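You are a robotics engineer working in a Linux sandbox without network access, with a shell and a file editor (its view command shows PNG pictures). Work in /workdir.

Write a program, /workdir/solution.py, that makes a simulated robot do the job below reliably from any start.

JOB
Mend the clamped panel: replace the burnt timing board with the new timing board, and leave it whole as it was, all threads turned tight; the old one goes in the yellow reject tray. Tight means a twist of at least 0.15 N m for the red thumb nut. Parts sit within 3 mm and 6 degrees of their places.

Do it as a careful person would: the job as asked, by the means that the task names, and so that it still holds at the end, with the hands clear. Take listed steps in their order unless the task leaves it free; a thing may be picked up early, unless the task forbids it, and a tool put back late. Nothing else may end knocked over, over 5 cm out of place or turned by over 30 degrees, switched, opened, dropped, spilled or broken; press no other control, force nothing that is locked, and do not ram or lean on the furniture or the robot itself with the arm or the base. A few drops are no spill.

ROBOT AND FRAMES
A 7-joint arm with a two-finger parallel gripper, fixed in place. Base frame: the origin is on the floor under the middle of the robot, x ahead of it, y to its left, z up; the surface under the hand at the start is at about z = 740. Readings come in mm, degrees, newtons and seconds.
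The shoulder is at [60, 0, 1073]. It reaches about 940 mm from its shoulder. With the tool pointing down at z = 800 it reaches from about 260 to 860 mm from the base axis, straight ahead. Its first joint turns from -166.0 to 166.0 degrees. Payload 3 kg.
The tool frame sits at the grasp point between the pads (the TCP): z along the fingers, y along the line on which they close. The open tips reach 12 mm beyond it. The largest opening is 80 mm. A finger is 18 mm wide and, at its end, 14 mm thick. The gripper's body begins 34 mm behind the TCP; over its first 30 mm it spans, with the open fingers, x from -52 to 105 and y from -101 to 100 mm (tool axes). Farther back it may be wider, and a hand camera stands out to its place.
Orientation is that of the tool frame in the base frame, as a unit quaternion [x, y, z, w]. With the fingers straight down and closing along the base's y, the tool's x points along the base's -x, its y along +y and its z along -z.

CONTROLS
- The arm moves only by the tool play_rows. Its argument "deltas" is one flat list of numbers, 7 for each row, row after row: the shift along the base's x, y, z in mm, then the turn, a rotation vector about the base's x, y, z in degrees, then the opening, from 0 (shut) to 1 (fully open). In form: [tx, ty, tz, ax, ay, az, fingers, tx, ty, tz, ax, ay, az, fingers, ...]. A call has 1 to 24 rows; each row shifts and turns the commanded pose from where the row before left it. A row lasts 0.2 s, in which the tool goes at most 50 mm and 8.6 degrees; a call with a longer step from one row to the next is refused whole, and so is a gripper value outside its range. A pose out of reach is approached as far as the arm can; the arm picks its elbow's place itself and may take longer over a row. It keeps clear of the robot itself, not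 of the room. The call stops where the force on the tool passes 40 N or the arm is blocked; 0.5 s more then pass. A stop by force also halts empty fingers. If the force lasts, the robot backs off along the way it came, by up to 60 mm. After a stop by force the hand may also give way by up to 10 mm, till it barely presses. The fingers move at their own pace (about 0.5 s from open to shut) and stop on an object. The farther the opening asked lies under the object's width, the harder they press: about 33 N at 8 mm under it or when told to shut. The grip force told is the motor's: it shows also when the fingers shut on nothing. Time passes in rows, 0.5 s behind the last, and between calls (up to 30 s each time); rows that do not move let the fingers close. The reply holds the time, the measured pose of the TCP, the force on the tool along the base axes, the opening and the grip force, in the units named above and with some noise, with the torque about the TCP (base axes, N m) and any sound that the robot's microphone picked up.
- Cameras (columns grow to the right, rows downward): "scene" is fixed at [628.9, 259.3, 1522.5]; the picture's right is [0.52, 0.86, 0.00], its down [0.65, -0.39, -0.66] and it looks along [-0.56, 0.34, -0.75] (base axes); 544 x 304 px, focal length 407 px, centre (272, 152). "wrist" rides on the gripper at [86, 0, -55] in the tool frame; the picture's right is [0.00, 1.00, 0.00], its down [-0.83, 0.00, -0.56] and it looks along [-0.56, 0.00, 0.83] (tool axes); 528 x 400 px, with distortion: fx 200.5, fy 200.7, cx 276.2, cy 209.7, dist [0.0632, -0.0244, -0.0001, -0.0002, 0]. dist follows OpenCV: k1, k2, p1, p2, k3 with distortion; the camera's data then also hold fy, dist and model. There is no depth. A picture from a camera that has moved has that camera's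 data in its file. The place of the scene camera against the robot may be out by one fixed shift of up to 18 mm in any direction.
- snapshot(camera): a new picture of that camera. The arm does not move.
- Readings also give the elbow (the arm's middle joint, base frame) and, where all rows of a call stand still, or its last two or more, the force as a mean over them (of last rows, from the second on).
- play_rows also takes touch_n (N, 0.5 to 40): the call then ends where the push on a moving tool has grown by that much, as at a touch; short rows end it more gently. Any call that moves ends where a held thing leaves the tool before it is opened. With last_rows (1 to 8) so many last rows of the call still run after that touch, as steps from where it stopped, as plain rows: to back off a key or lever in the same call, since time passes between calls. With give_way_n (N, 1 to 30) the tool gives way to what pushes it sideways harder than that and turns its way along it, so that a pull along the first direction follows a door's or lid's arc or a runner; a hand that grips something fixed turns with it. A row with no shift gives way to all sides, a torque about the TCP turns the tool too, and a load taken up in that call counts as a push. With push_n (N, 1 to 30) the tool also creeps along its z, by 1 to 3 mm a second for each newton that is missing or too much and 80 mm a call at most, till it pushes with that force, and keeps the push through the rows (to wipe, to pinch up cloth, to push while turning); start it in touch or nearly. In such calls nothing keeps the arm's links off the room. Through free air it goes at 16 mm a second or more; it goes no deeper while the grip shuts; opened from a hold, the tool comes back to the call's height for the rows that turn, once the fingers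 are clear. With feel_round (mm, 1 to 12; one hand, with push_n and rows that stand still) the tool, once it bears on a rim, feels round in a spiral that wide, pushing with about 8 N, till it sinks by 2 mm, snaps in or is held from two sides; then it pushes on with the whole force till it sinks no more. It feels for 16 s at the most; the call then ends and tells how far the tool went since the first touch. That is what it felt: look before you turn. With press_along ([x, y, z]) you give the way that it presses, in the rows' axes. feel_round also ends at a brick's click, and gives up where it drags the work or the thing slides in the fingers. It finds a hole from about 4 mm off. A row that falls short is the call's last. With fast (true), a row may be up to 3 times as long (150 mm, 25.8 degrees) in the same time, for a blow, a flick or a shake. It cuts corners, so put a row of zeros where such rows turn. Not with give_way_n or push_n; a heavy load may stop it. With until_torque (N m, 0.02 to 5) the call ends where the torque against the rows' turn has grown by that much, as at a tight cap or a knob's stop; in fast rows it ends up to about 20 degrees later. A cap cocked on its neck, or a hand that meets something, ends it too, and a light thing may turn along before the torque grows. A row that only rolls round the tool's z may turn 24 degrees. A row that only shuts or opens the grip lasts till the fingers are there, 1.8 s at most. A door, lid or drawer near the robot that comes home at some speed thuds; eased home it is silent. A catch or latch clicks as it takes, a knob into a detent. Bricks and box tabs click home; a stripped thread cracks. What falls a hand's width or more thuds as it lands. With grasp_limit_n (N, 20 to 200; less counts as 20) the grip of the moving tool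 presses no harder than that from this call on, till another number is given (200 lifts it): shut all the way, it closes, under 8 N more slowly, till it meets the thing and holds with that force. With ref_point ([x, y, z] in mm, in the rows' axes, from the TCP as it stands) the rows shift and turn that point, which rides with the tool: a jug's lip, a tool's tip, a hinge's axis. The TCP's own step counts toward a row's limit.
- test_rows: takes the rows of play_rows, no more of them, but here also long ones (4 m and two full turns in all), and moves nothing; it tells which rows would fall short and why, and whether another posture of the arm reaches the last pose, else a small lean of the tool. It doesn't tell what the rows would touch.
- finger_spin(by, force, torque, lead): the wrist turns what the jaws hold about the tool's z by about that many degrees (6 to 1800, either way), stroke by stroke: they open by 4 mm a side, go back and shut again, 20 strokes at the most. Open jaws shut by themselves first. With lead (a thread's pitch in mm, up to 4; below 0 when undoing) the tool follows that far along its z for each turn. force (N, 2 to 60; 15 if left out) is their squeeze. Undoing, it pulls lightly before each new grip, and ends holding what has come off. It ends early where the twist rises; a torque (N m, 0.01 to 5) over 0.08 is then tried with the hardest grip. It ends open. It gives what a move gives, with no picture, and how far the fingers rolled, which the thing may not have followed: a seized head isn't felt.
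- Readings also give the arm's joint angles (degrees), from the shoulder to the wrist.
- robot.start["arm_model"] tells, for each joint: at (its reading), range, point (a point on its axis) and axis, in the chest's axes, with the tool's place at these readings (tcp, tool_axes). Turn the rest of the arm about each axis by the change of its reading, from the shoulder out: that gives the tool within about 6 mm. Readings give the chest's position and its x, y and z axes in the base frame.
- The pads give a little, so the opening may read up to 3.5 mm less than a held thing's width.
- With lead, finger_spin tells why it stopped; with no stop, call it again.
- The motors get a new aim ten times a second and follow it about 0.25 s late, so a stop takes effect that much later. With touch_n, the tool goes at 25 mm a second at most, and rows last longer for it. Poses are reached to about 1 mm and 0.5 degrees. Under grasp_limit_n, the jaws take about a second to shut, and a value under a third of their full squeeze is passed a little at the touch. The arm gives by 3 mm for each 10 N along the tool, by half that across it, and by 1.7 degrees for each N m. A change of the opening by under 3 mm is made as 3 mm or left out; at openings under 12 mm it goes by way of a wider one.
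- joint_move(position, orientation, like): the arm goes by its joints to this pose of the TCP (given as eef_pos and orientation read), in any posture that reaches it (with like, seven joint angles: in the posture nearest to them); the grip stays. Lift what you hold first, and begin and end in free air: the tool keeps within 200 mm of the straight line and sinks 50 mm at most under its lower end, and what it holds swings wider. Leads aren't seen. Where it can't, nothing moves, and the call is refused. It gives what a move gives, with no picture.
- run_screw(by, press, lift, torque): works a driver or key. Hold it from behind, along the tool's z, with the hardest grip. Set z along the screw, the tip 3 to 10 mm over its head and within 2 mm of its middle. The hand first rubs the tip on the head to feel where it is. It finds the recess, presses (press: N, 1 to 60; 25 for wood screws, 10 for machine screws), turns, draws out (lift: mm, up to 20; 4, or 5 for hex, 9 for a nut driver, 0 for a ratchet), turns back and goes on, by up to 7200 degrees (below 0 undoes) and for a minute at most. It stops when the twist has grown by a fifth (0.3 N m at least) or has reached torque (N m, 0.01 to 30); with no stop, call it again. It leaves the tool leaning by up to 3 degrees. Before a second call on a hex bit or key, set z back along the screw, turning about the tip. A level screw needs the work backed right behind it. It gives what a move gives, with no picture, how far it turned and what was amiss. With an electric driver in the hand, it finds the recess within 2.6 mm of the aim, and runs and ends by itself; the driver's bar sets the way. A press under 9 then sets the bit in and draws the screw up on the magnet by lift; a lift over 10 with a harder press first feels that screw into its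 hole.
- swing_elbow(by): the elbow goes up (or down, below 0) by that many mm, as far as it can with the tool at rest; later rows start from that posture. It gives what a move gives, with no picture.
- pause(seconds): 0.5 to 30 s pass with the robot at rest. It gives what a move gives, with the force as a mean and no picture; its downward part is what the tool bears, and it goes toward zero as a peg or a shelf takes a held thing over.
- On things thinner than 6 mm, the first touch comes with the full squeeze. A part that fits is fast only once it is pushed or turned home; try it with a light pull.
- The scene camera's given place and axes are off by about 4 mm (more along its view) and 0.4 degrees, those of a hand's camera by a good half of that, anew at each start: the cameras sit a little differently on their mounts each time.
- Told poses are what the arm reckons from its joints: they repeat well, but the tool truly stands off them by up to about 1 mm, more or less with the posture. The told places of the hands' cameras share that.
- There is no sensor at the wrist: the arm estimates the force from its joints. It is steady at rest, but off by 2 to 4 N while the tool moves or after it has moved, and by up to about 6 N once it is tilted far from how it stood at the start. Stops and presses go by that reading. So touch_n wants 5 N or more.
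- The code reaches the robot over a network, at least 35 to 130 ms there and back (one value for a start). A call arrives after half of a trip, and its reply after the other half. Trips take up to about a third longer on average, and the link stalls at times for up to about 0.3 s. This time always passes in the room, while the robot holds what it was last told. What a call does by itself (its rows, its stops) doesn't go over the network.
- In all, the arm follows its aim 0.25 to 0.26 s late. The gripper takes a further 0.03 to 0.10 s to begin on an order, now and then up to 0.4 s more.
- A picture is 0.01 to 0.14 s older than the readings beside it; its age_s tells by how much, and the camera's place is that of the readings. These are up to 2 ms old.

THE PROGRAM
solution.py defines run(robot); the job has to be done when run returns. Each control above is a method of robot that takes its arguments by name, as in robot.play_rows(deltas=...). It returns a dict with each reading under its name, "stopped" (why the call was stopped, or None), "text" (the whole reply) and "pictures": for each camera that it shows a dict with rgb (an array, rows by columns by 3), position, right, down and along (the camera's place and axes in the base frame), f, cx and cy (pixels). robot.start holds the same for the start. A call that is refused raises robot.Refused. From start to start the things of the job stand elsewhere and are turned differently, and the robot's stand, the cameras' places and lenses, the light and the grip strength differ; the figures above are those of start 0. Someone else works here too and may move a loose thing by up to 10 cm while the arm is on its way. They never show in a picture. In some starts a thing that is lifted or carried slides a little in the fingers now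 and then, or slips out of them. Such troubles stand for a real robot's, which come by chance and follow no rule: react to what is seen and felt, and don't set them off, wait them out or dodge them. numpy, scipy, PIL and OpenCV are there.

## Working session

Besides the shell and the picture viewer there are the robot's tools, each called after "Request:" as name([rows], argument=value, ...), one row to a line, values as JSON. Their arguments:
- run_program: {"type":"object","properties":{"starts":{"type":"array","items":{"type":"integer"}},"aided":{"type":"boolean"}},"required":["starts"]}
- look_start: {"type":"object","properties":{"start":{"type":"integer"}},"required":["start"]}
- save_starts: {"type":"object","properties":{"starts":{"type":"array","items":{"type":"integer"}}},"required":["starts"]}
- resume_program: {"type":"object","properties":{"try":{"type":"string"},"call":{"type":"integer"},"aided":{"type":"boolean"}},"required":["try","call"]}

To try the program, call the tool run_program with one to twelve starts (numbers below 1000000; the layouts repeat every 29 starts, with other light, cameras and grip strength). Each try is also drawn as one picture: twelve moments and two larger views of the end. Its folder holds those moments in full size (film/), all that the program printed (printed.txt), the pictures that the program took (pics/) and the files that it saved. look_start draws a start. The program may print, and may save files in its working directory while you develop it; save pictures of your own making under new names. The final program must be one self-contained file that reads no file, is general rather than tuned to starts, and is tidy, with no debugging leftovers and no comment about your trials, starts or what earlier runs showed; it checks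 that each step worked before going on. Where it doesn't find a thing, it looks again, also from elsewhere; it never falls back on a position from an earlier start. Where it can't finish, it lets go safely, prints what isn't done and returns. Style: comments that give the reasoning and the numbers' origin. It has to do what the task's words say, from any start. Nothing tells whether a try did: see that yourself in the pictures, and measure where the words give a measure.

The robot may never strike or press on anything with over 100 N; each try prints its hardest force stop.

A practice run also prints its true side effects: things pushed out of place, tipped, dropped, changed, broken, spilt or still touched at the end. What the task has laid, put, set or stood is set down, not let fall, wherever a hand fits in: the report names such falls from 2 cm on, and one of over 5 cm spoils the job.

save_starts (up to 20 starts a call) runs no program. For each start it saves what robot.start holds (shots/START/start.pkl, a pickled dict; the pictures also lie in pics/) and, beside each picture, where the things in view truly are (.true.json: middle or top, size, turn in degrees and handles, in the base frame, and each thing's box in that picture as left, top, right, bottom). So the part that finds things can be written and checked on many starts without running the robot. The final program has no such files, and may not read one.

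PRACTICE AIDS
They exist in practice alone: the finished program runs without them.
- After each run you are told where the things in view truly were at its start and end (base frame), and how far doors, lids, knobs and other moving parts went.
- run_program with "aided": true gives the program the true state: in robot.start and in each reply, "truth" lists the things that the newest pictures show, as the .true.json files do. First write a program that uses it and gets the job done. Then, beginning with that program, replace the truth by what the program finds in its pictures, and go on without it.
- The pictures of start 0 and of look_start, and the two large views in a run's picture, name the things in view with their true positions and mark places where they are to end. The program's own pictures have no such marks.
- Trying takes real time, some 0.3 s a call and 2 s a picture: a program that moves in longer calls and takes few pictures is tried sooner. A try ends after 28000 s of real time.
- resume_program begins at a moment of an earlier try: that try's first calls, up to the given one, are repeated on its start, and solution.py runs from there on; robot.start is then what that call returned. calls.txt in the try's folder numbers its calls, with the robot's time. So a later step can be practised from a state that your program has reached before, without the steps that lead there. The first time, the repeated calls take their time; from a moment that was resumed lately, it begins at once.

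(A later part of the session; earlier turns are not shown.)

```bash
cd /workdir && cat src/b_parts.py src/c_arm.py
```

```text
# ---------------------------------------------------------------- the panel and its parts
# Sizes are in mm and were measured on the parts. The panel's frame lies on the bench under the
# middle between the two studs, with x along them and y toward the back. A part's frame lies at
# its foot. A block is (x, y, length, width, top): the room that something takes up.

SIDES = (1, -1)
STUD_X, STUD_TIP = 47.0, 61.0
CLAMPS = [(124.0 * side, y) for side in SIDES for y in (-86.0, 66.0)]
CLAMP_TOP, STRIP_TOP, PANEL_TOP = 22.6, 32.5, 20.0
FRONT, RIGHT = -90.0, 0.0  # directions in the panel's frame

PANEL_OUTLINES = (
    [box(x, y, CLAMP_TOP, 27.3, 27.3, "orange", (5, 5), wall=None) for x, y in CLAMPS]
    + [ring(x, y, CLAMP_TOP + 1.2, 4.0, "not orange", 12) for x, y in CLAMPS]
    + [box(84 * side, -54.8, STRIP_TOP, 32.4, 16, "green", (5, 2), ("+y", "+x" if side > 0 else "-x"))
       for side in SIDES])
PANEL_COLOURS = {"green": [(0, -55, 200, 16, STRIP_TOP)],
                 "orange": [(x, y, 28, 28, 24) for x, y in CLAMPS]}
PANEL_BLOCKS = ([(0, -10, 268, 172, PANEL_TOP)] + PANEL_COLOURS["green"] + PANEL_COLOURS["orange"]
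                + [block for side in SIDES for block in (
                    (30 * side, -52, 32, 9, 36.5),        # the strip's sockets
                    (30 * side, -27, 6, 6, 31.5),         # posts under the board
                    (STUD_X * side, 0, 12, 12, 31.5),
                    (STUD_X * side, 0, 5, 5, STUD_TIP))])


def corners(block, foot=0.0):
    x, y, length, width, top = block
    return [(x + i * length / 2, y + j * width / 2, z) for i in SIDES for j in SIDES for z in (foot, top)]


def net(xs, ys, zs, spacing):
    """Points through a box, at most `spacing` apart."""
    axes = [np.linspace(low, high, int(np.ceil(abs(high - low) / spacing)) + 1) for low, high in (xs, ys, zs)]
    return np.stack(np.meshgrid(*axes), -1).reshape(-1, 3)


class Grasp:
    """Where the tool takes a part (part's frame), how far it opens, and the width it then reads.

    The fingertips reach 12 mm under the tool's point. A grasp `by_touch` sets them down on the part.
    """

    def __init__(self, x, y, z, yaw, opening, width, by_touch=False):
        self.tool, self.opening, self.width = pose(x, y, z, yaw) @ DOWN, opening, width
        self.by_touch = by_touch


@dataclass(eq=False)
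class Part:
    """A loose thing: how it looks, how it is taken, where it belongs, and where it was last seen."""

    name: str
    outlines: list
    patch: tuple                  # its colour, and that patch's middle, length, width and direction
    blocks: list
    grasps: list                  # the best first
    period: int = 360             # the turn after which it is the same again; 0 for a round part
    home: np.ndarray = None       # its frame in the panel's
    facing: float = FRONT         # the side on which the hand's camera is best kept
    parking: tuple = (0, -170)    # about where it can wait, in the panel's frame
    frame: np.ndarray = None
    astray: bool = False          # it has fallen, and `frame` is only a guess
    failed: list = field(default_factory=list)  # the tool's poses in which it couldn't be taken

    @property
    def top(self):
        return max(block[4] for block in self.blocks)

    @property
    def small(self):
        return self.patch[2] < 40

    def points(self):
        """A net of points over its underside, in its own frame."""
        x, y, length, width, _ = self.blocks[0]
        return net((x - length / 2, x + length / 2), (y - width / 2, y + width / 2), (0, 0), 8)

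    def corners(self):
        return [corner for block in self.blocks for corner in corners(block)]

    def apart(self, one, other):
        """How far its corners move, at the most, from one frame to the other."""
        if not self.period:
            axis = [(0, 0, 0), (0, 0, self.top)]
            return np.linalg.norm(place(one, axis) - place(other, axis), axis=1).max()
        return min(np.linalg.norm(place(one @ pose(yaw=turn), self.corners()) - place(other, self.corners()),
                                  axis=1).max() for turn in range(0, 360, self.period))


def thumb_nut(name, side, parking):
    """A red disc on a narrower boss. The fingertips end level with the disc's lower edge."""
    outlines = [ring(0, 0, 14, 12.5, "red", 32, wall=9.5), ring(0, 0, 14, 2.55, "dark", 10)]
    return Part(name, outlines, ("red", (0, 0, 10), 29, 25, 0), [(0, 0, 24, 24, 14)],
                [Grasp(0, 0, 15.5, 0, 34, 24.3)], 0, pose(STUD_X * side, 0, 50), FRONT, parking)


def cable_link(name, side, parking):
    """An amber plate on two plugs. It is taken by the plugs' backs, else by the plate's other edges."""
    return Part(name, [box(0, 0, 9, 26.2, 30.9, "orange", (10, 10))],
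                ("orange", (0, 0, 9), 31, 26, 90), [(0, 0, 26, 31, 9)],
                [Grasp(0, 0, 15.5, RIGHT, 39, 30.1), Grasp(0, 0, 15.5, FRONT, 34, 25.2)],
                180, pose(30 * side, -39.8, 35), RIGHT, parking)


def shield_cover():
    """It is taken by its black heat sink, whose finned back gives no clean edge."""
    outlines = ([box(0, -12, 32, 30, 40, "dark", (6, 6), ("+x", "-x", "-y"), wall=15),
                 box(0, -22, 17, 127.5, 85.5, "grey", (10, 7), weight=0.5)]
                + [ring(STUD_X * side, 0, 17, 2.8, "dark", 10) for side in SIDES])
    return Part("shield cover", outlines, ("black", (0, -12, 24), 46, 32, 90),
                [(0, -22, 128, 86, 17), (0, -12, 30, 40, 32)], [Grasp(0, -12, 31, FRONT, 42, 29.7)],
                360, pose(0, 0, 33), FRONT, (-74, -134))


def timing_board(name, colour, facing):
    """It is taken across its edges where it lies high, and by a socket's ends where it lies flat."""
    outlines = ([box(0, -9.9, 1.8, 111.7, 50.1, colour, (14, 8))]
                + [ring(STUD_X * side, 0, 1.7, 6.1, "cream", 16) for side in SIDES]
                + [box(30 * side, -28, 4.5, 27, 8.2, "cream", (5, 1), ("+y", "-y"), weight=0.3)
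                   for side in SIDES])
    blocks = [(0, -10, 112, 50, 1.6)] + [(30 * side, -28, 31, 9, 5) for side in SIDES]
    grasps = ([Grasp(0, -10, 8.5, RIGHT, 62, 48.8)]
              + [Grasp(-30 * side, -28, 14.1, FRONT, 38, 30.8, by_touch=True) for side in SIDES])
    return Part(name, outlines, (colour, (0, -10, 1.6), 112, 50, 0), blocks, grasps,
                360, pose(0, 0, 31.5), facing)


def board_rest():
    """The new board comes on its two ribs. It is never looked for: it lies under that board."""
    blocks = [(0, -10, 110, 60, 4)] + [(32 * side, -10, 8, 44, 18) for side in SIDES]
    return Part("board rest", [], ("pink", (0, -10, 4), 110, 60, 0), blocks, [])


def reject_tray():
    walls = [wall for side in SIDES for wall in ((55 * side, 0, 5, 160, 22), (0, 77.5 * side, 115, 5, 22))]
    return Part("reject tray", [box(0, 0, 22, 115, 160, "orange", (12, 16), wall=None)],
                ("yellow", (0, 0, 16), 160, 115, 90), [(0, 0, 115, 160, 4)] + walls, [], 180)


# ---------------------------------------------------------------- the arm

class GiveUp(Exception):
    """A step can't be finished."""


class Mishap(Exception):
    """A part has got away or isn't where it was seen: the step starts again."""


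FINGER_TIP = 12.0  # mm beyond the tool's point
TOUCH = 7.0        # N; the force reading wanders by up to 4 N in a move
STILL = np.zeros(6)
WRIST_HEIGHT, WRIST_REACH = 210.0, 795.0  # mm over the tool, and from the shoulder (stretched: 807)
OVERHEAD = 1080.0  # the tool's height that clears the instruction boards (1005 mm) on the bench
NEAREST = 300.0    # mm from the base axis; the told limit is 260


def hand_points(opening):
    """A net over the hand's underside (tool frame): pads, slanting fingers and body."""
    pad = net((-9, 9), (0, 14), (FINGER_TIP, FINGER_TIP), 3)
    slant = [(x, y, z) for x in (-9, 0, 9) for y, z in ((16, -4), (20, -12), (24, -20), (29, -30))]
    finger = np.vstack([pad, slant]) + [0, opening / 2, 0]
    return np.vstack([finger, finger * [1, -1, 1], net((-52, 105), (-101, 101), (-34, -34), 9)])


class Arm:
    """Moves the tool, and keeps track of the pose that it was last told (`aim`)."""

    def __init__(self, robot):
        self.robot = robot
        model = robot.start["arm_model"]
        self.roll_range = model["range"][6]
        self.shoulder = np.add(robot.start["chest position"], model["point"][1])
        self.held_width = None  # set while a part is held, so that a slip is noticed
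        self.sounds = ""
        self._read(robot.start)
        self.aim, self.opening = self.tool, self.width

    def _read(self, reply):
        self.reply = reply
        self.tool = pose(*reply["eef_pos"])
        self.tool[:3, :3] = Rotation.from_quat(reply["orientation"]).as_matrix()
        self.width = reply["grip_width"]
        self.sounds += "".join(line for line in reply["text"].split("\n") if line.startswith("heard"))

    def play(self, steps, openings=None, **options):
        """Plays one call's rows and tells whether it was stopped or fell short."""
        # The robot rounds each row to a tenth; rounding the running sum keeps that from adding up.
        steps = np.diff(np.round(np.cumsum([STILL] + list(steps), 0), 1), axis=0)
        openings = [self.opening] * len(steps) if openings is None else openings
        rows = np.column_stack([steps, np.clip(np.array(openings) / 80, 0, 1)])
        self._read(self.robot.play_rows(deltas=rows.ravel().tolist(), **options))
        self.opening = openings[-1]
        for step in steps:
            self.aim = moved(self.aim, step)
        stopped = (bool(self.reply["stopped"]) or "out of reach" in self.reply["text"]
                   or abs(between(self.tool, self.aim)).max() > 10)
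        if stopped:
            self.aim = self.tool
        if self.held_width is not None and self.width < 0.5 * self.held_width:
            raise Mishap("it slipped out of the fingers")
        return stopped

    def follow(self, frames, pace=45.0, **options):
        """Goes through the frames (`pace` mm a row), resting at each None; tells whether it was stopped."""
        steps, last = [], self.aim
        for frame in frames:
            if frame is None:
                steps += [STILL] if steps else []
                continue
            step = between(last, frame)
            if abs(step).max() > 0.05:
                count = int(np.ceil(max(np.linalg.norm(step[:3]) / pace, np.linalg.norm(step[3:]) / 8.3)))
                steps, last = steps + [step / count] * count, frame
        return any(self.play(steps[i:i + 24], **options) for i in range(0, len(steps), 24))

    def settle(self, target):
        """Goes the last bit to a pose in free air. The tool moves in steps of 1 mm and 0.5 degrees along
        its own axes, so half a step is left alone, and only part of more is taken out at a time."""
        if all(self.follow([target], 5, touch_n=TOUCH + 2) for _ in range(3)):
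            return
        axes = target[:3, :3]
        for _ in range(4):
            error = between(self.tool, target).reshape(2, 3) @ axes
            error = np.where(abs(error) > [[0.6], [0.35]], 0.65 * error, 0)
            if not error.any() or self.play([(error @ axes.T).ravel()]):
                break
        self.aim = target

    def shift(self, z, pace=20.0, **options):
        return self.follow([lifted(self.aim, z)], pace, **options)

    def feel(self, target, beyond=0.0, pace=3.0, way=(0, 0, -1)):
        """Goes along `way` till it touches, at most `beyond` past the target. Tells how far short
        of the target it is. A stray force reading can end a move, so an early touch is tried twice."""
        def short(frame):
            return (target[:3, 3] - frame[:3, 3]) @ way

        for _ in range(4):
            before = short(self.tool)
            end = moved(self.aim, np.r_[np.array(way) * (short(self.aim) + beyond), 0, 0, 0])
            touched = self.follow([end], pace, touch_n=TOUCH)
            if not touched or min(before - short(self.tool), short(self.tool)) < 1.5:
                break
        return short(self.tool)

    def fingers(self, opening):
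        self.held_width = None
        self.play([STILL], [opening])

    def within_reach(self, tool):
        """That pose, brought nearer to the shoulder or farther from the base as far as is needed."""
        rise = tool[2, 3] + WRIST_HEIGHT - self.shoulder[2]
        outward = tool[:2, 3] - self.shoulder[:2]
        farthest = np.sqrt(WRIST_REACH ** 2 - rise ** 2)
        xy = self.shoulder[:2] + outward * min(1, farthest / np.linalg.norm(outward))
        return moved(tool, np.r_[xy * max(1, NEAREST / np.linalg.norm(xy)) - tool[:2, 3], 0, 0, 0, 0])

    def turn_to(self, target):
        """The turn about the vertical to that pose that leaves the last joint nearest the middle of
        its range, and the room then left to that joint. The joint also takes up the arm's swing."""
        swing = wrap(np.degrees(np.arctan2(target[1, 3], target[0, 3])
                                - np.arctan2(self.aim[1, 3], self.aim[0, 3])))
        turn = wrap(yaw_of(target) - yaw_of(self.aim))
        off_middle = self.reply["joint angles"][6] + swing - turn - np.mean(self.roll_range)
        return turn + off_middle - wrap(off_middle), np.ptp(self.roll_range) / 2 - abs(wrap(off_middle))

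    def strain(self, tool):
        """How awkward a pose is: mm beyond the reach, and degrees within 20 of the last joint's end."""
        return (np.linalg.norm(between(tool, self.within_reach(tool))[:2])
                + max(0, 20 - self.turn_to(tool)[1]))

    def way_to(self, target, spacing):
        """Frames along the straight line to a pose."""
        turn, _ = self.turn_to(target)
        step = between(moved(self.aim, [0, 0, 0, 0, 0, turn]), target)
        count = int(np.ceil(max(np.linalg.norm(step[:2]) / spacing, abs(turn) / 8, 1)))
        return [moved(moved(self.aim, [0, 0, 0, 0, 0, turn * share]), step * share)
                for share in np.linspace(0, 1, count + 1)]

    def tool_at(self, joints):
        """The tool's pose at these joint angles, by the arm's model."""
        model = self.robot.start["arm_model"]
        chain = pose(*self.robot.start["chest position"])
        for angle, point, axis in zip(np.subtract(joints, model["at"]), model["point"], model["axis"]):
            chain = chain @ moved(pose(*point), np.r_[0, 0, 0, angle * np.array(axis)]) @ inverse(pose(*point))
        tool = pose(*model["tcp"])
        tool[:3, :3] = Rotation.from_matrix(np.transpose(model["tool_axes"])).as_matrix()
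        return chain @ tool

    def take_posture(self, joints):
        """Goes to these joint angles in parts of 60 degrees; false where the robot finds no way."""
        start = self.reply["joint angles"]
        count = int(np.ceil(abs(np.subtract(joints, start)).max() / 60))
        for like in np.linspace(start, joints, count + 1)[1:]:
            tool = self.tool_at(like)
            try:
                self._read(self.robot.joint_move(position=tool[:3, 3].tolist(), like=like.tolist(),
                                                 orientation=Rotation.from_matrix(tool[:3, :3]).as_quat().tolist()))
            except self.robot.Refused:
                return False
            self.aim = self.tool
        return True

    def get_ready(self):
        """Takes a plain posture, elbow up, with the hand over all that stands on the bench.

        The arm may begin hooked behind the pole on its stand (at x -160, y 180; 1.5 m high). It then
        draws the hand back round the pole, and turns to the front while it stands nearly upright.
        """
        self.shift(max(0, OVERHEAD - self.aim[2, 3]), 40)
        x, y, z = self.aim[:3, 3]
        bearing = np.degrees(np.arctan2(y - self.shoulder[1], x - self.shoulder[0]))
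        ready = [min(bearing, 80), -18, 0, 135, 0, 63, 0]
        if self.take_posture(ready):
            return
        way = self.way_to(self.tool_at(ready), 40)
        rows = [np.r_[between(one, other), 1] for one, other in zip(way, way[1:])]
        if "fall short" not in self.robot.test_rows(deltas=np.ravel(rows).tolist())["text"]:
            self.follow(way)
            return
        for tool in (pose(-380, 380, z, -90), pose(-420, 0, z, 0)):
            self.follow(self.way_to(tool @ DOWN, 40))
        postures = ([150, -15, 35, 130, 0, 60, 0], [150, -10, 35, 30, 0, 60, 0], [80, -10, 0, 30, 0, 60, 0], ready)
        if not all(self.take_posture(joints) for joints in postures):
            raise Mishap("the arm doesn't get past the pole on its stand")
```

```bash
cd /workdir && cat src/d_cell.py | head -420
```

```text
# ---------------------------------------------------------------- seeing

BENCH_Z = 740.0      # as told; the panel's survey measures it
CARRY_HEIGHT = 38.0  # over the bench: clears the parked cover (32 mm), and a slip falls little
OWN_COLOUR = 0.25    # least share of a part in its colour; the burnt board has only 0.4
AREA_MIDDLE, AREA = (0, -190, 0), (330, 90, 2.0)  # the bench before the panel: half sizes and the map's cell
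# How a fallen part may lie: higher or lower than thought (mm), rolled or pitched (degrees).
LIES = [(0, 0, 0), (14, 0, 0), (-14, 0, 0), (5, 0, 16), (5, 0, -16), (5, 22, 0), (5, -22, 0)]


def guess_panel(view):
    """The best match of a picture's coloured spots with the clamps, nuts and strip: (score, frame)."""
    def spots(colour, height):
        mask = (coloured(view.rgb, colour) & (view.clear > 0)).astype(np.uint8)
        _, _, stats, centres = cv2.connectedComponentsWithStats(mask)
        areas = stats[:, cv2.CC_STAT_AREA]
        largest = [i for i in np.argsort(-areas) if i and areas[i] > 4][:25]
        return view.on_level(centres[largest], BENCH_Z + height) @ [1, 1j, 0]

    # Places are complex numbers here, so that a turn and a scale make one factor.
    orange, red, green = spots("orange", 18), spots("red", 58), spots("green", 32)
    clamps = np.array(CLAMPS) @ [1, 1j]
    marks = [(clamps, orange), (STUD_X * np.array(SIDES), red), (84 * np.array(SIDES) - 55j, green)]
    best = (0.0, None)
    for first, second in itertools.permutations(orange, 2):
        for one, other in itertools.combinations(clamps, 2):
            factor = (second - first) / (other - one)
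            if not 0.88 < abs(factor) < 1.12:
                continue
            origin = first - factor * one
            misses = np.concatenate([abs((origin + factor * model)[:, None] - seen).min(1)
                                     for model, seen in marks if len(seen)])
            score = np.sum(np.clip(1.3 - misses / 25, 0, 1))
            if score > best[0]:
                best = (score, pose(origin.real, origin.imag, BENCH_Z, np.angle(factor, deg=True)))
    return best


class Cell:
    """The robot with what it knows of the bench: the panel's frame and the loose parts."""

    def __init__(self, robot, parts):
        self.robot, self.arm, self.parts = robot, Arm(robot), parts
        self.camera_in_tool = inverse(self.arm.tool) @ camera_of(robot.start["pictures"]["wrist"])
        self.mount = np.zeros(6)
        self.panel = None
        self.bare = None     # a map of where the bench is bare
        self.held = None     # the part in the fingers,
        self.grasp = None    # how it was taken,
        self.in_hand = None  # and its frame in the tool's
        self.as_taken = self.as_seen = None  # that frame at the grasp: as planned, and as the camera had it

    def look(self):
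        """A picture from the hand. Its place is taken from the tool's pose, since the place told
        with it stands half a millimetre off that, and it is the tool that has to get to things."""
        picture, tool = self.robot.snapshot(camera="wrist")["pictures"]["wrist"], self.arm.tool
        return View(picture, tool @ self.camera_in_tool, self.mount, tool, self.arm.width)

    def over(self, x, y, z, yaw=FRONT):
        """The tool pointing down at a place in the panel's frame; the camera is on the side `yaw`."""
        return self.panel @ pose(x, y, z, yaw) @ DOWN

    # ------------------------------------------------------------ room

    def ground(self, points, margin, without=()):
        """The height of the highest known thing within `margin` of each point."""
        heights = np.full(len(points), self.panel[2, 3])
        things = [(part.frame, part.blocks) for part in self.parts
                  if part.frame is not None and part is not self.held and part not in without]
        for frame, blocks in [(self.panel, PANEL_BLOCKS)] + things:
            local = place(inverse(pose(*frame[:3, 3], yaw_of(frame))), points)[:, :2]
            for block in blocks:
                near = np.all(abs(local - block[:2]) < np.divide(block[2:4], 2) + margin, 1)
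                heights[near] = np.maximum(heights[near], place(frame, corners(block))[:, 2].max())
        return heights

    def clearance(self, tool, opening, margin=1.5, without=()):
        """How far the hand in that pose is over everything else."""
        points = place(tool, hand_points(opening))
        return np.min(points[:, 2] - self.ground(points, margin, without))

    def raised(self, tool):
        """That pose, lifted as far as is needed for the hand and its load to move about there."""
        points = hand_points(self.arm.width if self.held else max(self.arm.width, self.arm.opening))
        if self.held:
            points = np.vstack([points, place(self.in_hand, self.held.points())])
        points = place(tool, points)
        floor = np.maximum(self.ground(points, 14) + 6, self.panel[2, 3] + CARRY_HEIGHT)
        return lifted(tool, max(0, np.max(floor - points[:, 2])))

    def travel(self, target):
        """Goes up, across as low as is clear, and down to the target."""
        arm = self.arm
        pace = 25.0 if self.held else 42.0
        for _ in range(3):
            way = arm.way_to(target, 0.8 * pace)
            heights = np.array([self.raised(frame)[2, 3] for frame in way])
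            # Each step is as high as its neighbours need, which covers the stretch between them.
            heights = np.max([heights, np.r_[heights[1:], 0], np.r_[0, heights[:-1]]], 0)
            for frame, height in zip(way, heights):
                frame[2, 3] = height
            first = [way[0], None] if heights[0] > arm.aim[2, 3] + 1 else []
            last = [None, target] if heights[-1] > target[2, 3] + 1 else []
            if not arm.follow(first + way[1:] + last + [None], pace):
                return
            arm.shift(25)
        raise Mishap("the arm didn't get there")

    def look_from(self, tool):
        self.travel(self.raised(self.arm.within_reach(tool)))
        return self.look()

    # ------------------------------------------------------------ the panel

    def search_views(self):
        """Pictures of the room: those of the start, then from the hand, turned and swung round."""
        arm = self.arm
        scene = self.robot.start["pictures"]["scene"]
        yield View(scene, camera_of(scene))
        yield self.look()
        x, y, z = arm.tool[:3, 3]
        for swing in (0, 40, -40):
            for turn in (0, 60, -60):
                outward = np.degrees(np.arctan2(y, x)) + 180 + turn
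                tool = pose(yaw=swing) @ pose(x, y, max(z, BENCH_Z + 320), outward) @ DOWN
                arm.follow(arm.way_to(tool, 40))
                yield self.look()

    def find_panel(self, outlines):
        """Finds the panel by its colours and makes sure of it from close by."""
        arm = self.arm
        arm.get_ready()
        for view in self.search_views():
            score, self.panel = guess_panel(view)
            if score < 4.2:  # of 8 marks; two of them match by construction
                continue
            # Across at the present height, since nothing is known of the bench yet.
            height = max(arm.aim[2, 3] - BENCH_Z, 260)
            arm.follow(arm.way_to(arm.within_reach(self.over(0, -110, height)), 40))
            score, self.panel = guess_panel(self.look())
            if score < 5.5:
                continue
            view = self.look_from(self.over(0, -60, 180))
            score, self.panel = guess_panel(view)
            if score >= 5.5:
                self.panel, share, _ = fit([view], outlines, self.panel, (8, 8, 8, 0.3, 0.3, 3), (10, 7, 4, 3))
                if share > 0.4:
                    return view
            arm.shift(height - 180, 45)
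        raise GiveUp("the panel wasn't found")

    def survey(self, outlines, first_view):
        """Fits the panel and the hand camera's mount together. Views from half a turn round tell
        the one from the other, except in height: a touch on the heat sink settles that."""
        spots = [(-15, -25, 115, -135), (0, -10, 105, -90), (10, -20, 115, -45), (20, -15, 110, 0),
                 (15, 0, 120, 45)]
        views = [first_view] + [self.look_from(self.over(*spot)) for spot in spots]
        self.panel, share, self.mount = fit(views, outlines, self.panel, (5, 5, 5, 0.1, 0.1, 1),
                                            (8, 8, 6, 4, 3, 2.5), (2, 2, 2, 0.3, 0.3, 0.3))
        if share < 0.45:
            raise Mishap("the panel doesn't look as it should")
        expected = self.over(0, -12, 65 + FINGER_TIP)
        self.arm.opening = 0
        self.travel(lifted(expected, 12))
        error = self.arm.feel(expected, 10, 1.5)
        if abs(error) > 7:
            raise Mishap("the cover isn't where it was seen")
        self.panel[2, 3] += error
        self.mount[:3] += views[-1].told[2, :3] * error
        self.arm.shift(15)
        self.arm.opening = 40

    def map_bench(self):
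        """Looks where the bench before the panel is bare. What is hidden stays as it was last seen."""
        view = self.look_from(self.over(0, -125, 190))
        for part in self.parts:
            view.blank(place(self.frame_of(part), part.corners()))
        area = self.panel @ pose(*AREA_MIDDLE)
        rgb, seen = view.from_above(area, *AREA)
        points = place(area, grid(*AREA)).reshape(-1, 3)
        seen &= self.ground(points, 3).reshape(seen.shape) <= self.panel[2, 3]
        seen = cv2.erode(seen.astype(np.uint8), np.ones((5, 5), np.uint8)) > 0
        # Bare bench has the colour of the strip just before the panel, in light or shade, and
        # hangs together with it; the bench's edge and all things on it differ.
        x, y, _ = np.moveaxis(grid(*AREA) + AREA_MIDDLE, -1, 0)
        strip = (abs(x) < 120) & (y > -150) & (y < -100)
        if self.bare is None:
            self.bare = strip
        sample = seen & self.bare
        if not sample.any():
            return
        rgb = cv2.GaussianBlur(rgb, (0, 0), 0.8)
        value = rgb.sum(-1)
        shares = rgb / (value[..., None] + 1)
        bare = ((abs(shares - np.median(shares[sample], 0)).max(-1) < 0.025)
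                & (value > 0.3 * np.median(value[sample])))
        bare = np.where(seen, bare, self.bare).astype(np.uint8)
        bare = cv2.morphologyEx(bare, cv2.MORPH_OPEN, np.ones((3, 3), np.uint8))
        labels = cv2.connectedComponents(bare, connectivity=4)[1]
        self.bare = (bare > 0) & np.isin(labels, labels[strip])

    # ------------------------------------------------------------ loose parts

    def frame_of(self, part):
        return self.arm.tool @ self.in_hand if part is self.held else part.frame

    def without_lookalikes(self, view, part):
        """The picture with all other known things of the part's colour blanked."""
        colour, search = part.patch[0], copy.copy(view)
        search.clear = view.clear.copy()
        for other in self.parts:
            if other is not part and other.frame is not None and other.patch[0] == colour:
                search.blank(place(other.frame, other.corners()))
        for block in PANEL_COLOURS.get(colour, []):
            search.blank(place(self.panel, corners(block, block[4] - 8)))
        return search

    def candidates(self, search, part, radius):
        """Level frames at which the picture has a patch of the part's colour and size."""
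        colour, middle, length, width, direction = part.patch
        for patch in patches(search, pose(*place(part.frame, middle)), colour, length, width, radius, 3):
            for turn in (0, 90, 180, 270)[:part.period // 90 or 1]:
                if turn % 180 == 0 or length < 1.5 * width:
                    yield patch @ pose(yaw=turn - direction) @ pose(*-np.array(middle))

    def colour_share(self, view, search, part, frame):
        """How much of a part in that frame has its colour, of what the picture shows of it."""
        colour, middle, length, width, direction = part.patch
        plane = frame @ pose(*middle, direction)
        rgb, own = search.from_above(plane, length, length, 1.0)
        inside = np.all(abs(grid(length, length, 1.0)[..., :2]) < (length / 2, width / 2), -1)
        inside &= view.from_above(plane, length, length, 1.0)[1]
        return np.sum(coloured(rgb, colour) & own & inside) / (inside.sum() + 1)

    def recognise(self, view, part, radius):
        """Finds a part in one picture, at its last known place or within `radius` of it.
        Edges alone can be another thing's, so what lies within them has to have the part's colour."""
        if self.held and self.held is not part:
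            view.blank(place(self.frame_of(self.held), self.held.corners()))
        search = self.without_lookalikes(view, part)
        for guess in [part.frame] + ([] if part.home is None else [self.panel @ part.home]):
            frame, share, _ = fit([view], part.outlines, guess, (4, 4, 1.5, 0.7, 0.7, 5))
            if (share > GOOD_FIT + 0.05 and np.linalg.norm(between(guess, frame)[:3]) < 6
                    and self.colour_share(view, search, part, frame) > OWN_COLOUR):
                return frame
        fits = []
        for guess in self.candidates(search, part, radius):
            middle = place(guess, part.patch[1])
            sight = (view.camera[:3, 3] - middle) / (view.camera[2, 3] - middle[2])
            for rise, roll, pitch in LIES:
                lean = moved(np.eye(4), [0, 0, 0, roll, pitch, 0])
                start = pose(*middle + rise * sight, yaw_of(guess)) @ lean @ pose(*-np.array(part.patch[1]))
                frame, share, _ = fit([view], part.outlines, start, (8, 8, 8, 8, 8, 10), (9, 6, 4, 2.5))
                if share > GOOD_FIT and self.colour_share(view, search, part, frame) > OWN_COLOUR:
                    fits.append((frame, share))
                if share > 0.8 or (share < 0.2 and rise == roll == pitch == 0):
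                    break
        # A lean can soak up a poor edge, so it has to earn its place: a hundredth for each degree.
        return max(fits, key=lambda found: found[1] - 0.01 * tilt_of(found[0]), default=[None])[0]

    def best_grasp(self, part):
        """The best way to take a part as it lies: the grasp and the tool's pose.

        A lean under 5 degrees is left to the pads, since it is hardly more than the fit's scatter.
        """
        upright = pose(yaw=yaw_of(part.frame if part.period else self.panel))[:3, :3]
        if tilt_of(part.frame) > 5:
            upright = Rotation.align_vectors(part.frame[:3, 2], [0, 0, 1])[0].as_matrix() @ upright
        ways = []
        for order, grasp in enumerate(part.grasps):
            for turn in range(0, 360, part.period or 15):
                tool = pose(yaw=turn) @ grasp.tool
                tool[:3, 3] = place(part.frame, tool[:3, 3])
                tool[:3, :3] = upright @ tool[:3, :3]
                overlap = max(0, -self.clearance(tool, grasp.opening, without=[part]) - 1)
                failures = sum(np.linalg.norm(tool[:3, 3] - other[:3, 3]) < 5
                               and abs(wrap(yaw_of(tool) - yaw_of(other), 180)) < 35 for other in part.failed)
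                facing = yaw_of(tool) - yaw_of(self.panel)
                off = abs(wrap(facing - part.facing)) + 0.3 * abs(wrap(facing - FRONT))
                cost = 200 * order + off + 1000 * overlap + 500 * failures + 20 * self.arm.strain(tool)
                ways.append((cost, grasp, tool))
        return min(ways, key=lambda way: way[0])[1:]

    def vantage(self, part, height):
        """A pose from which the camera looks nearly straight down on a part, past the fingers."""
        yaw = yaw_of(self.best_grasp(part)[1]) if part.grasps else yaw_of(self.panel) + part.facing
        return pose(*place(part.frame, part.patch[1]), yaw) @ pose(-42, 0, height) @ DOWN

    def locate(self, part):
        """Finds a part anew from close by; where it isn't there, from higher up and from the sides."""
        close = 30 + 0.45 * part.patch[2]
        searches = [(0, 0, 0, 120), (150, 0, 0, 200), (150, -60, 110, 260), (150, -60, -110, 260),
                    (230, 90, 0, 320)]
        for height, x, y, radius in searches[part.astray:]:
            if height:
                frame = self.recognise(self.look_from(self.vantage(part, height) @ pose(x, y)), part, radius)
                if frame is None:
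                    continue
                part.frame = frame
            for _ in range(3):
                view = self.look_from(self.vantage(part, close))
                frame = self.recognise(view, part, 120)
                if frame is None:
                    break
                shift, part.frame = part.apart(part.frame, frame), frame
                if shift < 15:
                    part.astray = False
                    return view
        raise GiveUp(f"the {part.name} wasn't found")


# ---------------------------------------------------------------- handling

class Handler(Cell):
    """Takes parts up and lays them down."""

    def pick(self, part, first):
        """Takes a part from where it was found in the picture `first`, and lifts it clear."""
        arm = self.arm
        # A second picture from just over it gives its height and lean, and shows it is still there.
        grasp, near, _ = self.go_over(part)
        second = self.look()
        if fit([second], part.outlines, part.frame, (1.5, 1.5, 1.5, 1, 1, 2), (4, 2.5))[1] < GOOD_FIT - 0.15:
            raise Mishap(f"the {part.name} has moved")
        part.frame = fit([first, second], part.outlines, part.frame, (2, 2, 1, 3, 3, 2), (4, 2.5))[0]
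        grasp, near, tool = self.go_over(part)
        arm.settle(near)
        part.failed.append(tool)
        if arm.feel(tool, 4 * grasp.by_touch, 1.5 if grasp.by_touch else 3, tool[:3, 2]) > 2.5:
            raise Mishap("the fingers came down on something")
        if grasp.by_touch:
            arm.follow([arm.aim @ pose(z=-0.4)])
        self.close_on(part, grasp)
        part.failed.clear()
        self.draw_off()

    def go_over(self, part):
        """Brings the open hand over a part. Gives the grasp, the pose in which the fingertips are
        5 mm over the part, and the pose in which it is taken."""
        grasp, tool = self.best_grasp(part)
        near = tool @ pose(z=grasp.tool[2, 3] - part.top - FINGER_TIP - 5)
        way = between(self.arm.aim, self.raised(near))
        if grasp.opening != self.arm.opening or abs(way).max() > 4:
            self.arm.opening = grasp.opening
            self.travel(self.raised(near))
        return grasp, near, tool

    def close_on(self, part, grasp):
        """Shuts the fingers, and notes how the part sits in them."""
        arm = self.arm
        offset = place(inverse(arm.tool), part.frame[:3, 3])
        arm.fingers(0)
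        if abs(arm.width - grasp.width) > 2.6:
            raise Mishap(f"the fingers shut at {arm.width:.0f} mm")
        arm.held_width = grasp.width
        self.held, self.grasp = part, grasp
        self.as_taken = inverse(grasp.tool)  # the pads have squared it
        self.as_taken[[0, 2], 3] = offset[[0, 2]]
        self.in_hand = self.as_taken.copy()
        self.as_seen, _ = self.see_held(self.look())
        # Seen from the hand, a small part's lean and its place along the line of sight are vague.
        # There the view from above counts, and later pictures only show whether it has slid.
        if part.small:
            self.in_hand[1, 3] = self.as_seen[1, 3]
        else:
            self.in_hand = self.as_seen

    def see_held(self, view):
        """The held part's frame in the tool's as a picture has it, and the share of its outline met.
        Each fit starts from the grasp, since fits that build on each other drift."""
        slack = (1.5, 1.5, 0.5, 1, 1, 2) if self.held.small else (3, 3, 3, 5, 5, 5)
        seen, share, _ = fit([view], self.held.outlines, view.tool @ self.as_taken, slack, (9, 6, 4, 2.5))
        return inverse(view.tool) @ seen, share

    def draw_off(self):
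        """Lifts the held part straight up, clear of the studs or sockets."""
        arm = self.arm
        height = self.raised(arm.aim)[2, 3]
        if all(arm.shift(height - arm.aim[2, 3], 4, touch_n=14) for _ in range(4)):
            self.let_go()
            raise Mishap("the part is stuck")

    def check_hold(self):
        """Looks how the held part sits now. Gives the picture, and how far the part may be from
        where it is thought to be in the hand (mm). A large part's slide is measured and allowed for."""
        view = self.look()
        seen, share = self.see_held(view)
        if share < GOOD_FIT - 0.15:
            return view, np.inf
        if not self.held.small:
            self.in_hand = self.as_seen = seen
        return view, self.held.apart(seen, self.as_seen)

    def tool_for(self, frame):
        """The tool's pose that brings the held part to a frame; a round part leaves the turn free."""
        if not self.held.period:
            return frame @ DOWN @ pose(*-self.in_hand[:3, 3])
        tools = [frame @ pose(yaw=turn) @ inverse(self.in_hand) for turn in range(0, 360, self.held.period)]
        return min(tools, key=lambda tool: abs(wrap(yaw_of(tool) - yaw_of(frame @ self.grasp.tool))))

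    def let_go(self, opening=None):
        """Opens, and rises straight up from the part."""
        arm, part = self.arm, self.held
        part.frame = arm.tool @ self.in_hand
        arm.fingers(opening or self.grasp.opening)
        self.held = None
        arm.shift(part.top + FINGER_TIP - self.grasp.tool[2, 3] + 20)

    def set_down(self, frame, early=8.0):
        """Lays the held part at a level frame; false where it bears more than `early` mm too soon."""
        tool = self.tool_for(frame)
        self.travel(self.raised(tool))
        if self.arm.feel(tool, 6, 4) > early:
            self.arm.shift(15)
            return False
        self.let_go()
        return True
```

```bash
cd /workdir && sed -n '420,480p' src/d_cell.py; cat src/e_job.py
```

```text
    def free_spots(self, part):
        """Up to three frames on the bare bench with room for a part and the fingers."""
        self.map_bench()
        area, cells, cell = self.panel @ pose(*AREA_MIDDLE), grid(*AREA), AREA[2]
        heights = self.ground(place(area, cells).reshape(-1, 3), 3, [part]).reshape(self.bare.shape)
        bare = np.uint8(self.bare & (heights <= self.panel[2, 3]))
        grasp = self.grasp if self.held else self.best_grasp(part)[0]
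        hand = hand_points(grasp.opening)
        fingers, body = (place(grasp.tool, hand[which]) for which in (hand[:, 2] > -10, hand[:, 2] <= -10))
        spots = []
        for facing in sorted((FRONT, RIGHT), key=lambda side: side != part.facing):
            # The part with the open fingers, and 7 mm round them, has to lie on bare bench.
            turn = pose(yaw=facing - yaw_of(grasp.tool))
            outline = place(turn, np.vstack([part.points(), fingers]))[:, :2]
            low, high = outline.min(0) - 7, outline.max(0) + 7
            size, anchor = np.ceil((high - low) / cell).astype(int), (-low / cell).astype(int)
            fits = cv2.erode(bare, np.ones(size[::-1], np.uint8), anchor=anchor.tolist(), borderValue=0)
            places = cells[fits > 0]
            wish = np.subtract((*part.parking, 0), AREA_MIDDLE)
            for x, y, _ in places[np.argsort(np.linalg.norm(places - wish, axis=1))]:
                frame = area @ pose(x, y) @ turn
                if any(np.linalg.norm(frame[:3, 3] - spot[:3, 3]) < 35 for spot in spots):
                    continue
                points = place(frame, body)
                if np.all(points[:, 2] > self.ground(points, 5, [part])) and self.arm.strain(frame @ grasp.tool) < 1:
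                    spots.append(frame)
                    if len(spots) == 3:
                        return spots
        return spots

    def park(self, spots):
        """Lays the held part on one of these spots. One that hangs askew touches down sooner."""
        name = self.held.name
        if not any(self.set_down(spot, early) for early in (8, 20) for spot in spots):
            raise GiveUp(f"the {name} can't be laid down")

    def room_for(self, part):
        spots = self.free_spots(part)
        if not spots:
            raise GiveUp(f"there is no room to lay the {part.name} down")
        return spots

    def on_bench(self, part):
        """Whether a part lies flat on the bench."""
        return part.frame[2, 3] < self.panel[2, 3] + 3 and tilt_of(part.frame) < 6

    def fetch(self, part, view):
        """Picks a part up. Small parts that leave the fingers no way to it are moved aside first."""
        for other in self.parts:
            grasp, tool = self.best_grasp(part)
            alone = [third for third in self.parts if third is not other]
            if (other is not part and other.small and self.on_bench(other)
                    and self.clearance(tool, grasp.opening, without=alone)
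                    < min(-1, self.clearance(tool, grasp.opening, without=self.parts))):
                spots = self.room_for(other)
                self.pick(other, self.locate(other))
                self.park(spots)
                view = self.locate(part)
        self.pick(part, view)


# ---------------------------------------------------------------- the job

PITCH = 0.8     # mm a turn, of the studs' thread
STROKE = 90.0   # degrees; farther round, a finger would meet the heat sink
LEAD_IN = 5.0   # mm over its seat, where a nut rests on the thread's start
THREAD = 24     # strokes from there to the seat
TIGHT = 0.25    # N m: the 0.15 that are asked, and 0.1 for the scatter of the measure
COVER_LEAN = 3.0  # degrees
POSTURE = (0.5, 0.5, 0.3, 0.05, 0.05, 0.15)  # how far the panel seems to move with the arm's posture


class Repair(Handler):
    """Takes the panel apart and builds it up again round the new board.

    Each step starts from where the parts were last seen, so it can be begun again after a mishap.
    """

    def __init__(self, robot):
        # The small parts wait off the large parts' ways, so that nothing can fall on them.
        self.nuts = [thumb_nut("right thumb nut", 1, (-40, -226)), thumb_nut("left thumb nut", -1, (-100, -226))]
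        self.links = [cable_link("right cable link", 1, (18, -165)), cable_link("left cable link", -1, (58, -165))]
        self.cover, self.tray, self.rest = shield_cover(), reject_tray(), board_rest()
        self.old_board = timing_board("burnt timing board", "green", FRONT)
        self.new_board = timing_board("new timing board", "blue", RIGHT)
        others = [self.cover, self.tray, self.rest, self.old_board, self.new_board]
        super().__init__(robot, self.nuts + self.links + others)

    def steps(self):
        return ([("find the panel and the parts", self.take_stock)]
                + [(f"take off the {nut.name}", partial(self.remove_nut, nut)) for nut in self.nuts]
                + [(f"take off the {part.name}", partial(self.remove, part)) for part in [self.cover] + self.links]
                + [("lay the burnt board in the reject tray", self.reject_board),
                   ("fit the new timing board", self.fit_board)]
                + [(f"plug in the {link.name}", partial(self.fit_link, link)) for link in self.links[::-1]]
                + [("put the shield cover on", self.fit_cover)]
                + [(f"tighten the {nut.name}", partial(self.fit_nut, nut)) for nut in self.nuts[::-1]])

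    def take_stock(self):
        outlines = PANEL_OUTLINES + [ring(STUD_X * side, 0, 64, 12.5, "red", 24, wall=None) for side in SIDES]
        view = self.find_panel(outlines)
        for part in self.nuts + [self.cover]:
            part.frame = self.panel @ part.home
        self.survey(outlines, view)
        for part in self.nuts + self.links + [self.cover, self.old_board]:
            part.frame = self.seat(part)
        self.discover(self.new_board, self.rest.top)
        self.rest.frame = pose(*self.new_board.frame[:2, 3], self.panel[2, 3], yaw_of(self.new_board.frame))
        self.discover(self.tray, 0)

    def discover(self, part, height):
        """Looks for a part on the bench round the panel."""
        for x, y in ((170, -140), (300, -140), (-170, -140), (0, -200), (-300, -140)):
            view = self.look_from(self.over(x, y, 210))
            part.frame = self.panel @ pose(x, y + 60, height)
            part.frame = self.recognise(view, part, 280)
            if part.frame is not None:
                return
        raise GiveUp(f"the {part.name} wasn't found")

    def seat(self, part):
        """How a part lies in its place. Till the nuts press it down, the cover leans to the front."""
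        return self.panel @ moved(part.home, [0, 0, 0, COVER_LEAN * (part is self.cover), 0, 0])

    def seated(self, part):
        """Within the 3 mm that are asked. The cover may also lie level, which lifts its edge by 3 more."""
        return part.apart(part.frame, self.seat(part)) < (6 if part is self.cover else 3)

    # ------------------------------------------------------------ turning a nut

    def on_stud(self, nut):
        x, y, z = place(inverse(self.panel @ nut.home), nut.frame[:3, 3])
        return np.hypot(x, y) < 2.5 and z < LEAD_IN + 3 and tilt_of(nut.frame) < 8

    def reach_for(self, nut, way):
        """Sets the open fingers round a nut on its stud, for a stroke (way 1 undoes, -1 does up)."""
        arm, grasp = self.arm, nut.grasps[0]
        rise = np.clip(nut.frame[2, 3] - (self.panel @ nut.home)[2, 3], 0, LEAD_IN)
        tool = self.panel @ nut.home @ pose(0, 0, rise, -way * STROKE / 2) @ grasp.tool
        arm.opening = grasp.opening
        self.travel(lifted(tool, 20))
        arm.settle(lifted(tool, 20))
        if arm.feel(tool) > 2.5:
            raise Mishap("the fingers came down on something")
        self.held, self.grasp, self.in_hand = nut, grasp, inverse(grasp.tool)

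    def stroke(self, way, rows=4, angle=STROKE, **options):
        """Shuts on the nut and turns it, following its thread. Tells whether the turn was stopped."""
        arm = self.arm
        arm.held_width = None
        row = np.array([0, 0, PITCH / 360, 0, 0, 1]) * way * angle / rows
        stopped = arm.play([STILL] + [row] * rows, [0] * (rows + 1), **options)
        if abs(arm.width - self.grasp.width) > 3:
            raise Mishap("the nut isn't between the fingers")
        return stopped

    def stroke_back(self, way):
        """Opens and rolls the hand back to the start of a stroke."""
        turn = wrap(yaw_of(self.panel) - way * STROKE / 2 - yaw_of(self.arm.aim))
        self.arm.play([STILL] + [[0, 0, 0, 0, 0, turn / 4]] * 4, [self.grasp.opening] * 5)

    def is_tight(self):
        """Turns the nut on bit by bit, and measures the twist that it bears after each bit.

        The torque reading has an offset that changes with every move of the arm, so it is read
        once more with the fingers open. The bits cover more than one of the rim's flats (45
        degrees), since the pads pass on little twist just after they have slipped over a corner.
        """
        arm = self.arm
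        for _ in range(6):
            self.stroke(-1, 3, 12)
            gripping = arm.reply["wrist_torque"][2]
            arm.fingers(self.grasp.opening)
            if gripping - arm.reply["wrist_torque"][2] >= TIGHT:
                return True
        return False

    def comes_loose(self):
        """A light pull: 3 mm up make 10 N at the most, and a nut on its thread doesn't follow."""
        arm = self.arm
        height = arm.tool[2, 3]
        arm.play([[0, 0, 1.5, 0, 0, 0]] * 2 + [STILL] * 2)
        if arm.tool[2, 3] - height > 1.8:
            return True
        arm.shift(-3)
        return False

    # ------------------------------------------------------------ taking apart

    def remove(self, part):
        if not self.on_bench(part):
            spots = self.room_for(part)
            self.fetch(part, self.locate(part))
            self.park(spots)

    def remove_nut(self, nut):
        if not self.on_stud(nut):
            return self.remove(nut)
        spots = self.room_for(nut)
        self.reach_for(nut, 1)
        for count in range(2 * THREAD):
            self.stroke(1)
            if count % 4 == 0 and self.comes_loose():
                break
            self.stroke_back(1)
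        else:
            self.let_go()
            raise GiveUp(f"the {nut.name} doesn't come off")
        nut.frame = self.arm.tool @ self.in_hand
        self.close_on(nut, self.grasp)
        self.draw_off()
        self.park(spots)

    def in_tray(self):
        local = place(inverse(self.tray.frame) @ self.old_board.frame, self.old_board.corners())
        return bool(np.all(abs(local[:, :2]) < (56, 78)) and local[:, 2].max() < 20)

    def tray_spot(self):
        """Where the held board is laid: lengthwise in the tray's middle, if the arm reaches that."""
        floor = pose(*self.tray.frame[:2, 3], self.panel[2, 3] + 4, yaw_of(self.tray.frame))
        options = []
        for aside, turn in itertools.product((0, -15, 15), (90, 270)):
            spot = floor @ pose(aside, 0, 0, turn) @ pose(0, 10)
            tool = self.tool_for(spot)
            off = abs(wrap(yaw_of(tool) - yaw_of(self.panel) + 20))
            options.append((self.arm.strain(tool) + 0.2 * abs(aside) + 0.01 * off, spot))
        return min(options, key=lambda option: option[0])[1]

    def reject_board(self):
        board, tray = self.old_board, self.tray
        self.locate(tray)
        if self.in_tray():
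            return
        self.fetch(board, self.locate(board))
        for attempt in range(5):
            self.travel(self.raised(self.tool_for(self.tray_spot())))
            # The tray is loose too, so it is looked at once more from over it.
            before, frame = tray.frame, self.recognise(self.check_hold()[0], tray, 140)
            if frame is None:
                self.locate(tray)
            else:
                tray.frame = frame
            if tray.apart(before, tray.frame) < 10 and self.set_down(self.tray_spot(), 8 + 2 * attempt):
                break
        else:
            raise Mishap("the burnt board doesn't go into the tray")
        self.locate(board)
        if not self.in_tray():
            raise Mishap("the burnt board doesn't lie in the tray")

    # ------------------------------------------------------------ building up

    def line_up(self, home, height):
        """Holds the part that high over its place. The part and the panel are taken from one and
        the same picture, so that the arm's own errors drop out. Gives the tool's pose at home."""
        part = self.held
        self.travel(lifted(self.tool_for(self.panel @ home), height))
        view, doubt = self.check_hold()
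        if doubt > 2:  # the fit changes by up to 1.8 mm with what lies behind the part
            raise Mishap(f"the {part.name} has slid in the fingers")
        view.blank(place(view.tool @ self.in_hand, part.corners()))
        return self.tool_for(fit([view], PANEL_OUTLINES, self.panel, POSTURE, (4, 2.5))[0] @ home)

    def insert(self, home, height, spread, goes_in):
        """Tries the held part at its place, and then `spread` mm off it all round."""
        arm = self.arm
        ring_of_tries = [spread * np.exp(1j * np.radians(angle)) for angle in (0, 180, 60, 240, 120, 300)]
        for offset in [0j] + ring_of_tries:
            tool = moved(self.line_up(home, height), [offset.real, offset.imag, 0, 0, 0, 0])
            arm.settle(lifted(tool, height))
            if goes_in(tool):
                return
            arm.shift(tool[2, 3] + height - arm.aim[2, 3], 4)
        raise Mishap(f"the {self.held.name} doesn't go in")

    def sinks(self, depth):
        """The test for a part that goes over the studs: it comes within `depth` of its place."""
        return lambda tool: self.arm.feel(tool, 5) < depth

    def snaps(self, tool):
        """The test for a link: it snaps into its sockets under a straight push."""
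        arm = self.arm
        arm.sounds = ""
        if arm.feel(tool, 3, 1.5) < 4 and "snap" not in arm.sounds:
            arm.play([[0, 0, -0.5, 0, 0, 0]] * 24, touch_n=22)
        return "snap" in arm.sounds

    def confirm(self, part):
        """Looks whether a part that was just let go sits in its place."""
        part.frame = self.seat(part)
        self.locate(part)
        if not self.seated(part):
            raise Mishap(f"the {part.name} doesn't sit in its place")

    def fit_board(self):
        board = self.new_board
        view = self.locate(board)
        if not self.seated(board):
            self.fetch(board, view)
            # A finger on its edge meets the strip 5 mm early; from there it slides down the studs.
            self.insert(board.home, 35, 1.3, self.sinks(8))
            self.let_go(self.grasp.width + 9)
            self.confirm(board)

    def fit_link(self, link):
        self.fetch(link, self.locate(link))
        self.insert(link.home, 8, 1.0, self.snaps)
        self.let_go()
        self.confirm(link)

    def fit_cover(self):
        cover = self.cover
        view = self.locate(cover)
        if not self.seated(cover):
            self.fetch(cover, view)
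            self.insert(cover.home, 33, 1.3, self.sinks(4))
            self.let_go()
            self.confirm(cover)

    def fit_nut(self, nut):
        arm = self.arm
        view = self.locate(nut)
        if self.on_stud(nut):
            self.reach_for(nut, -1)
        else:
            self.fetch(nut, view)
            self.insert(nut.home @ pose(0, 0, LEAD_IN, STROKE / 2), 12, 1.3, self.sinks(2.5))
            arm.shift(-1.0)  # a light press lets the thread take
        for count in range(2 * THREAD):
            # The last turn is slower, since a stop takes effect late. The reading's wander alone
            # can end a stroke, so a stop is only the sign to measure.
            if self.stroke(-1, 4 if count < THREAD - 3 else 8, until_torque=TIGHT + 0.05):
                self.stroke_back(-1)
                if self.is_tight():
                    break
            self.stroke_back(-1)
        else:
            raise Mishap(f"the {nut.name} doesn't get tight")
        self.let_go()
        nut.frame = self.panel @ nut.home
        if count < THREAD - 5:
            self.remove_nut(nut)
            raise Mishap(f"the {nut.name} jammed short of its seat")

    # ------------------------------------------------------------ the whole

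    def recover(self):
        """After a mishap: lays down what is still held, or gets clear and finds what was lost."""
        arm, part = self.arm, self.held
        if part and arm.held_width and arm.width > 0.5 * arm.held_width:
            spots = [lifted(self.rest.frame, self.rest.top)] if part is self.new_board else self.free_spots(part)
            self.park(spots + [part.frame])  # at worst, back where it was taken from
            return
        if part:
            frame = arm.tool @ self.in_hand
            self.held, part.astray = None, True
            height = np.median(self.ground(place(frame, part.points()), 10, [part]))
            part.frame = pose(*frame[:2, 3], height, yaw_of(frame))
        arm.held_width = None
        if arm.opening == 0 and arm.width > 1.5:
            arm.fingers(arm.width + 10)
        arm.shift(50, 10)
        arm.opening = 40
        for part in self.parts:
            if part.astray:
                self.locate(part)

    def attempt(self, name, step):
        for count in range(7):
            try:
                if count:
                    self.recover()
                return step()
            except Mishap as mishap:
                print(f"While trying to {name}: {mishap}.")
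        raise GiveUp("it went wrong seven times")

    def let_go_safely(self):
        """Lowers what is still held till it bears on something, opens, and rises."""
        arm = self.arm
        arm.held_width = None
        if self.held and arm.width > 1.5:
            arm.feel(self.over(0, 0, FINGER_TIP))
        arm.fingers(arm.width + 10)
        arm.shift(60, 10)

    def carry_out(self):
        steps = self.steps()
        try:
            while steps:
                self.attempt(*steps[0])
                print("Done:", steps.pop(0)[0])
            self.arm.shift(120, 40)
        except (GiveUp, self.robot.Refused) as reason:
            self.let_go_safely()
            print(f"Stopped: {reason}. Not done: " + "; ".join(name for name, _ in steps) + ".")


def run(robot):
    Repair(robot).carry_out()
```

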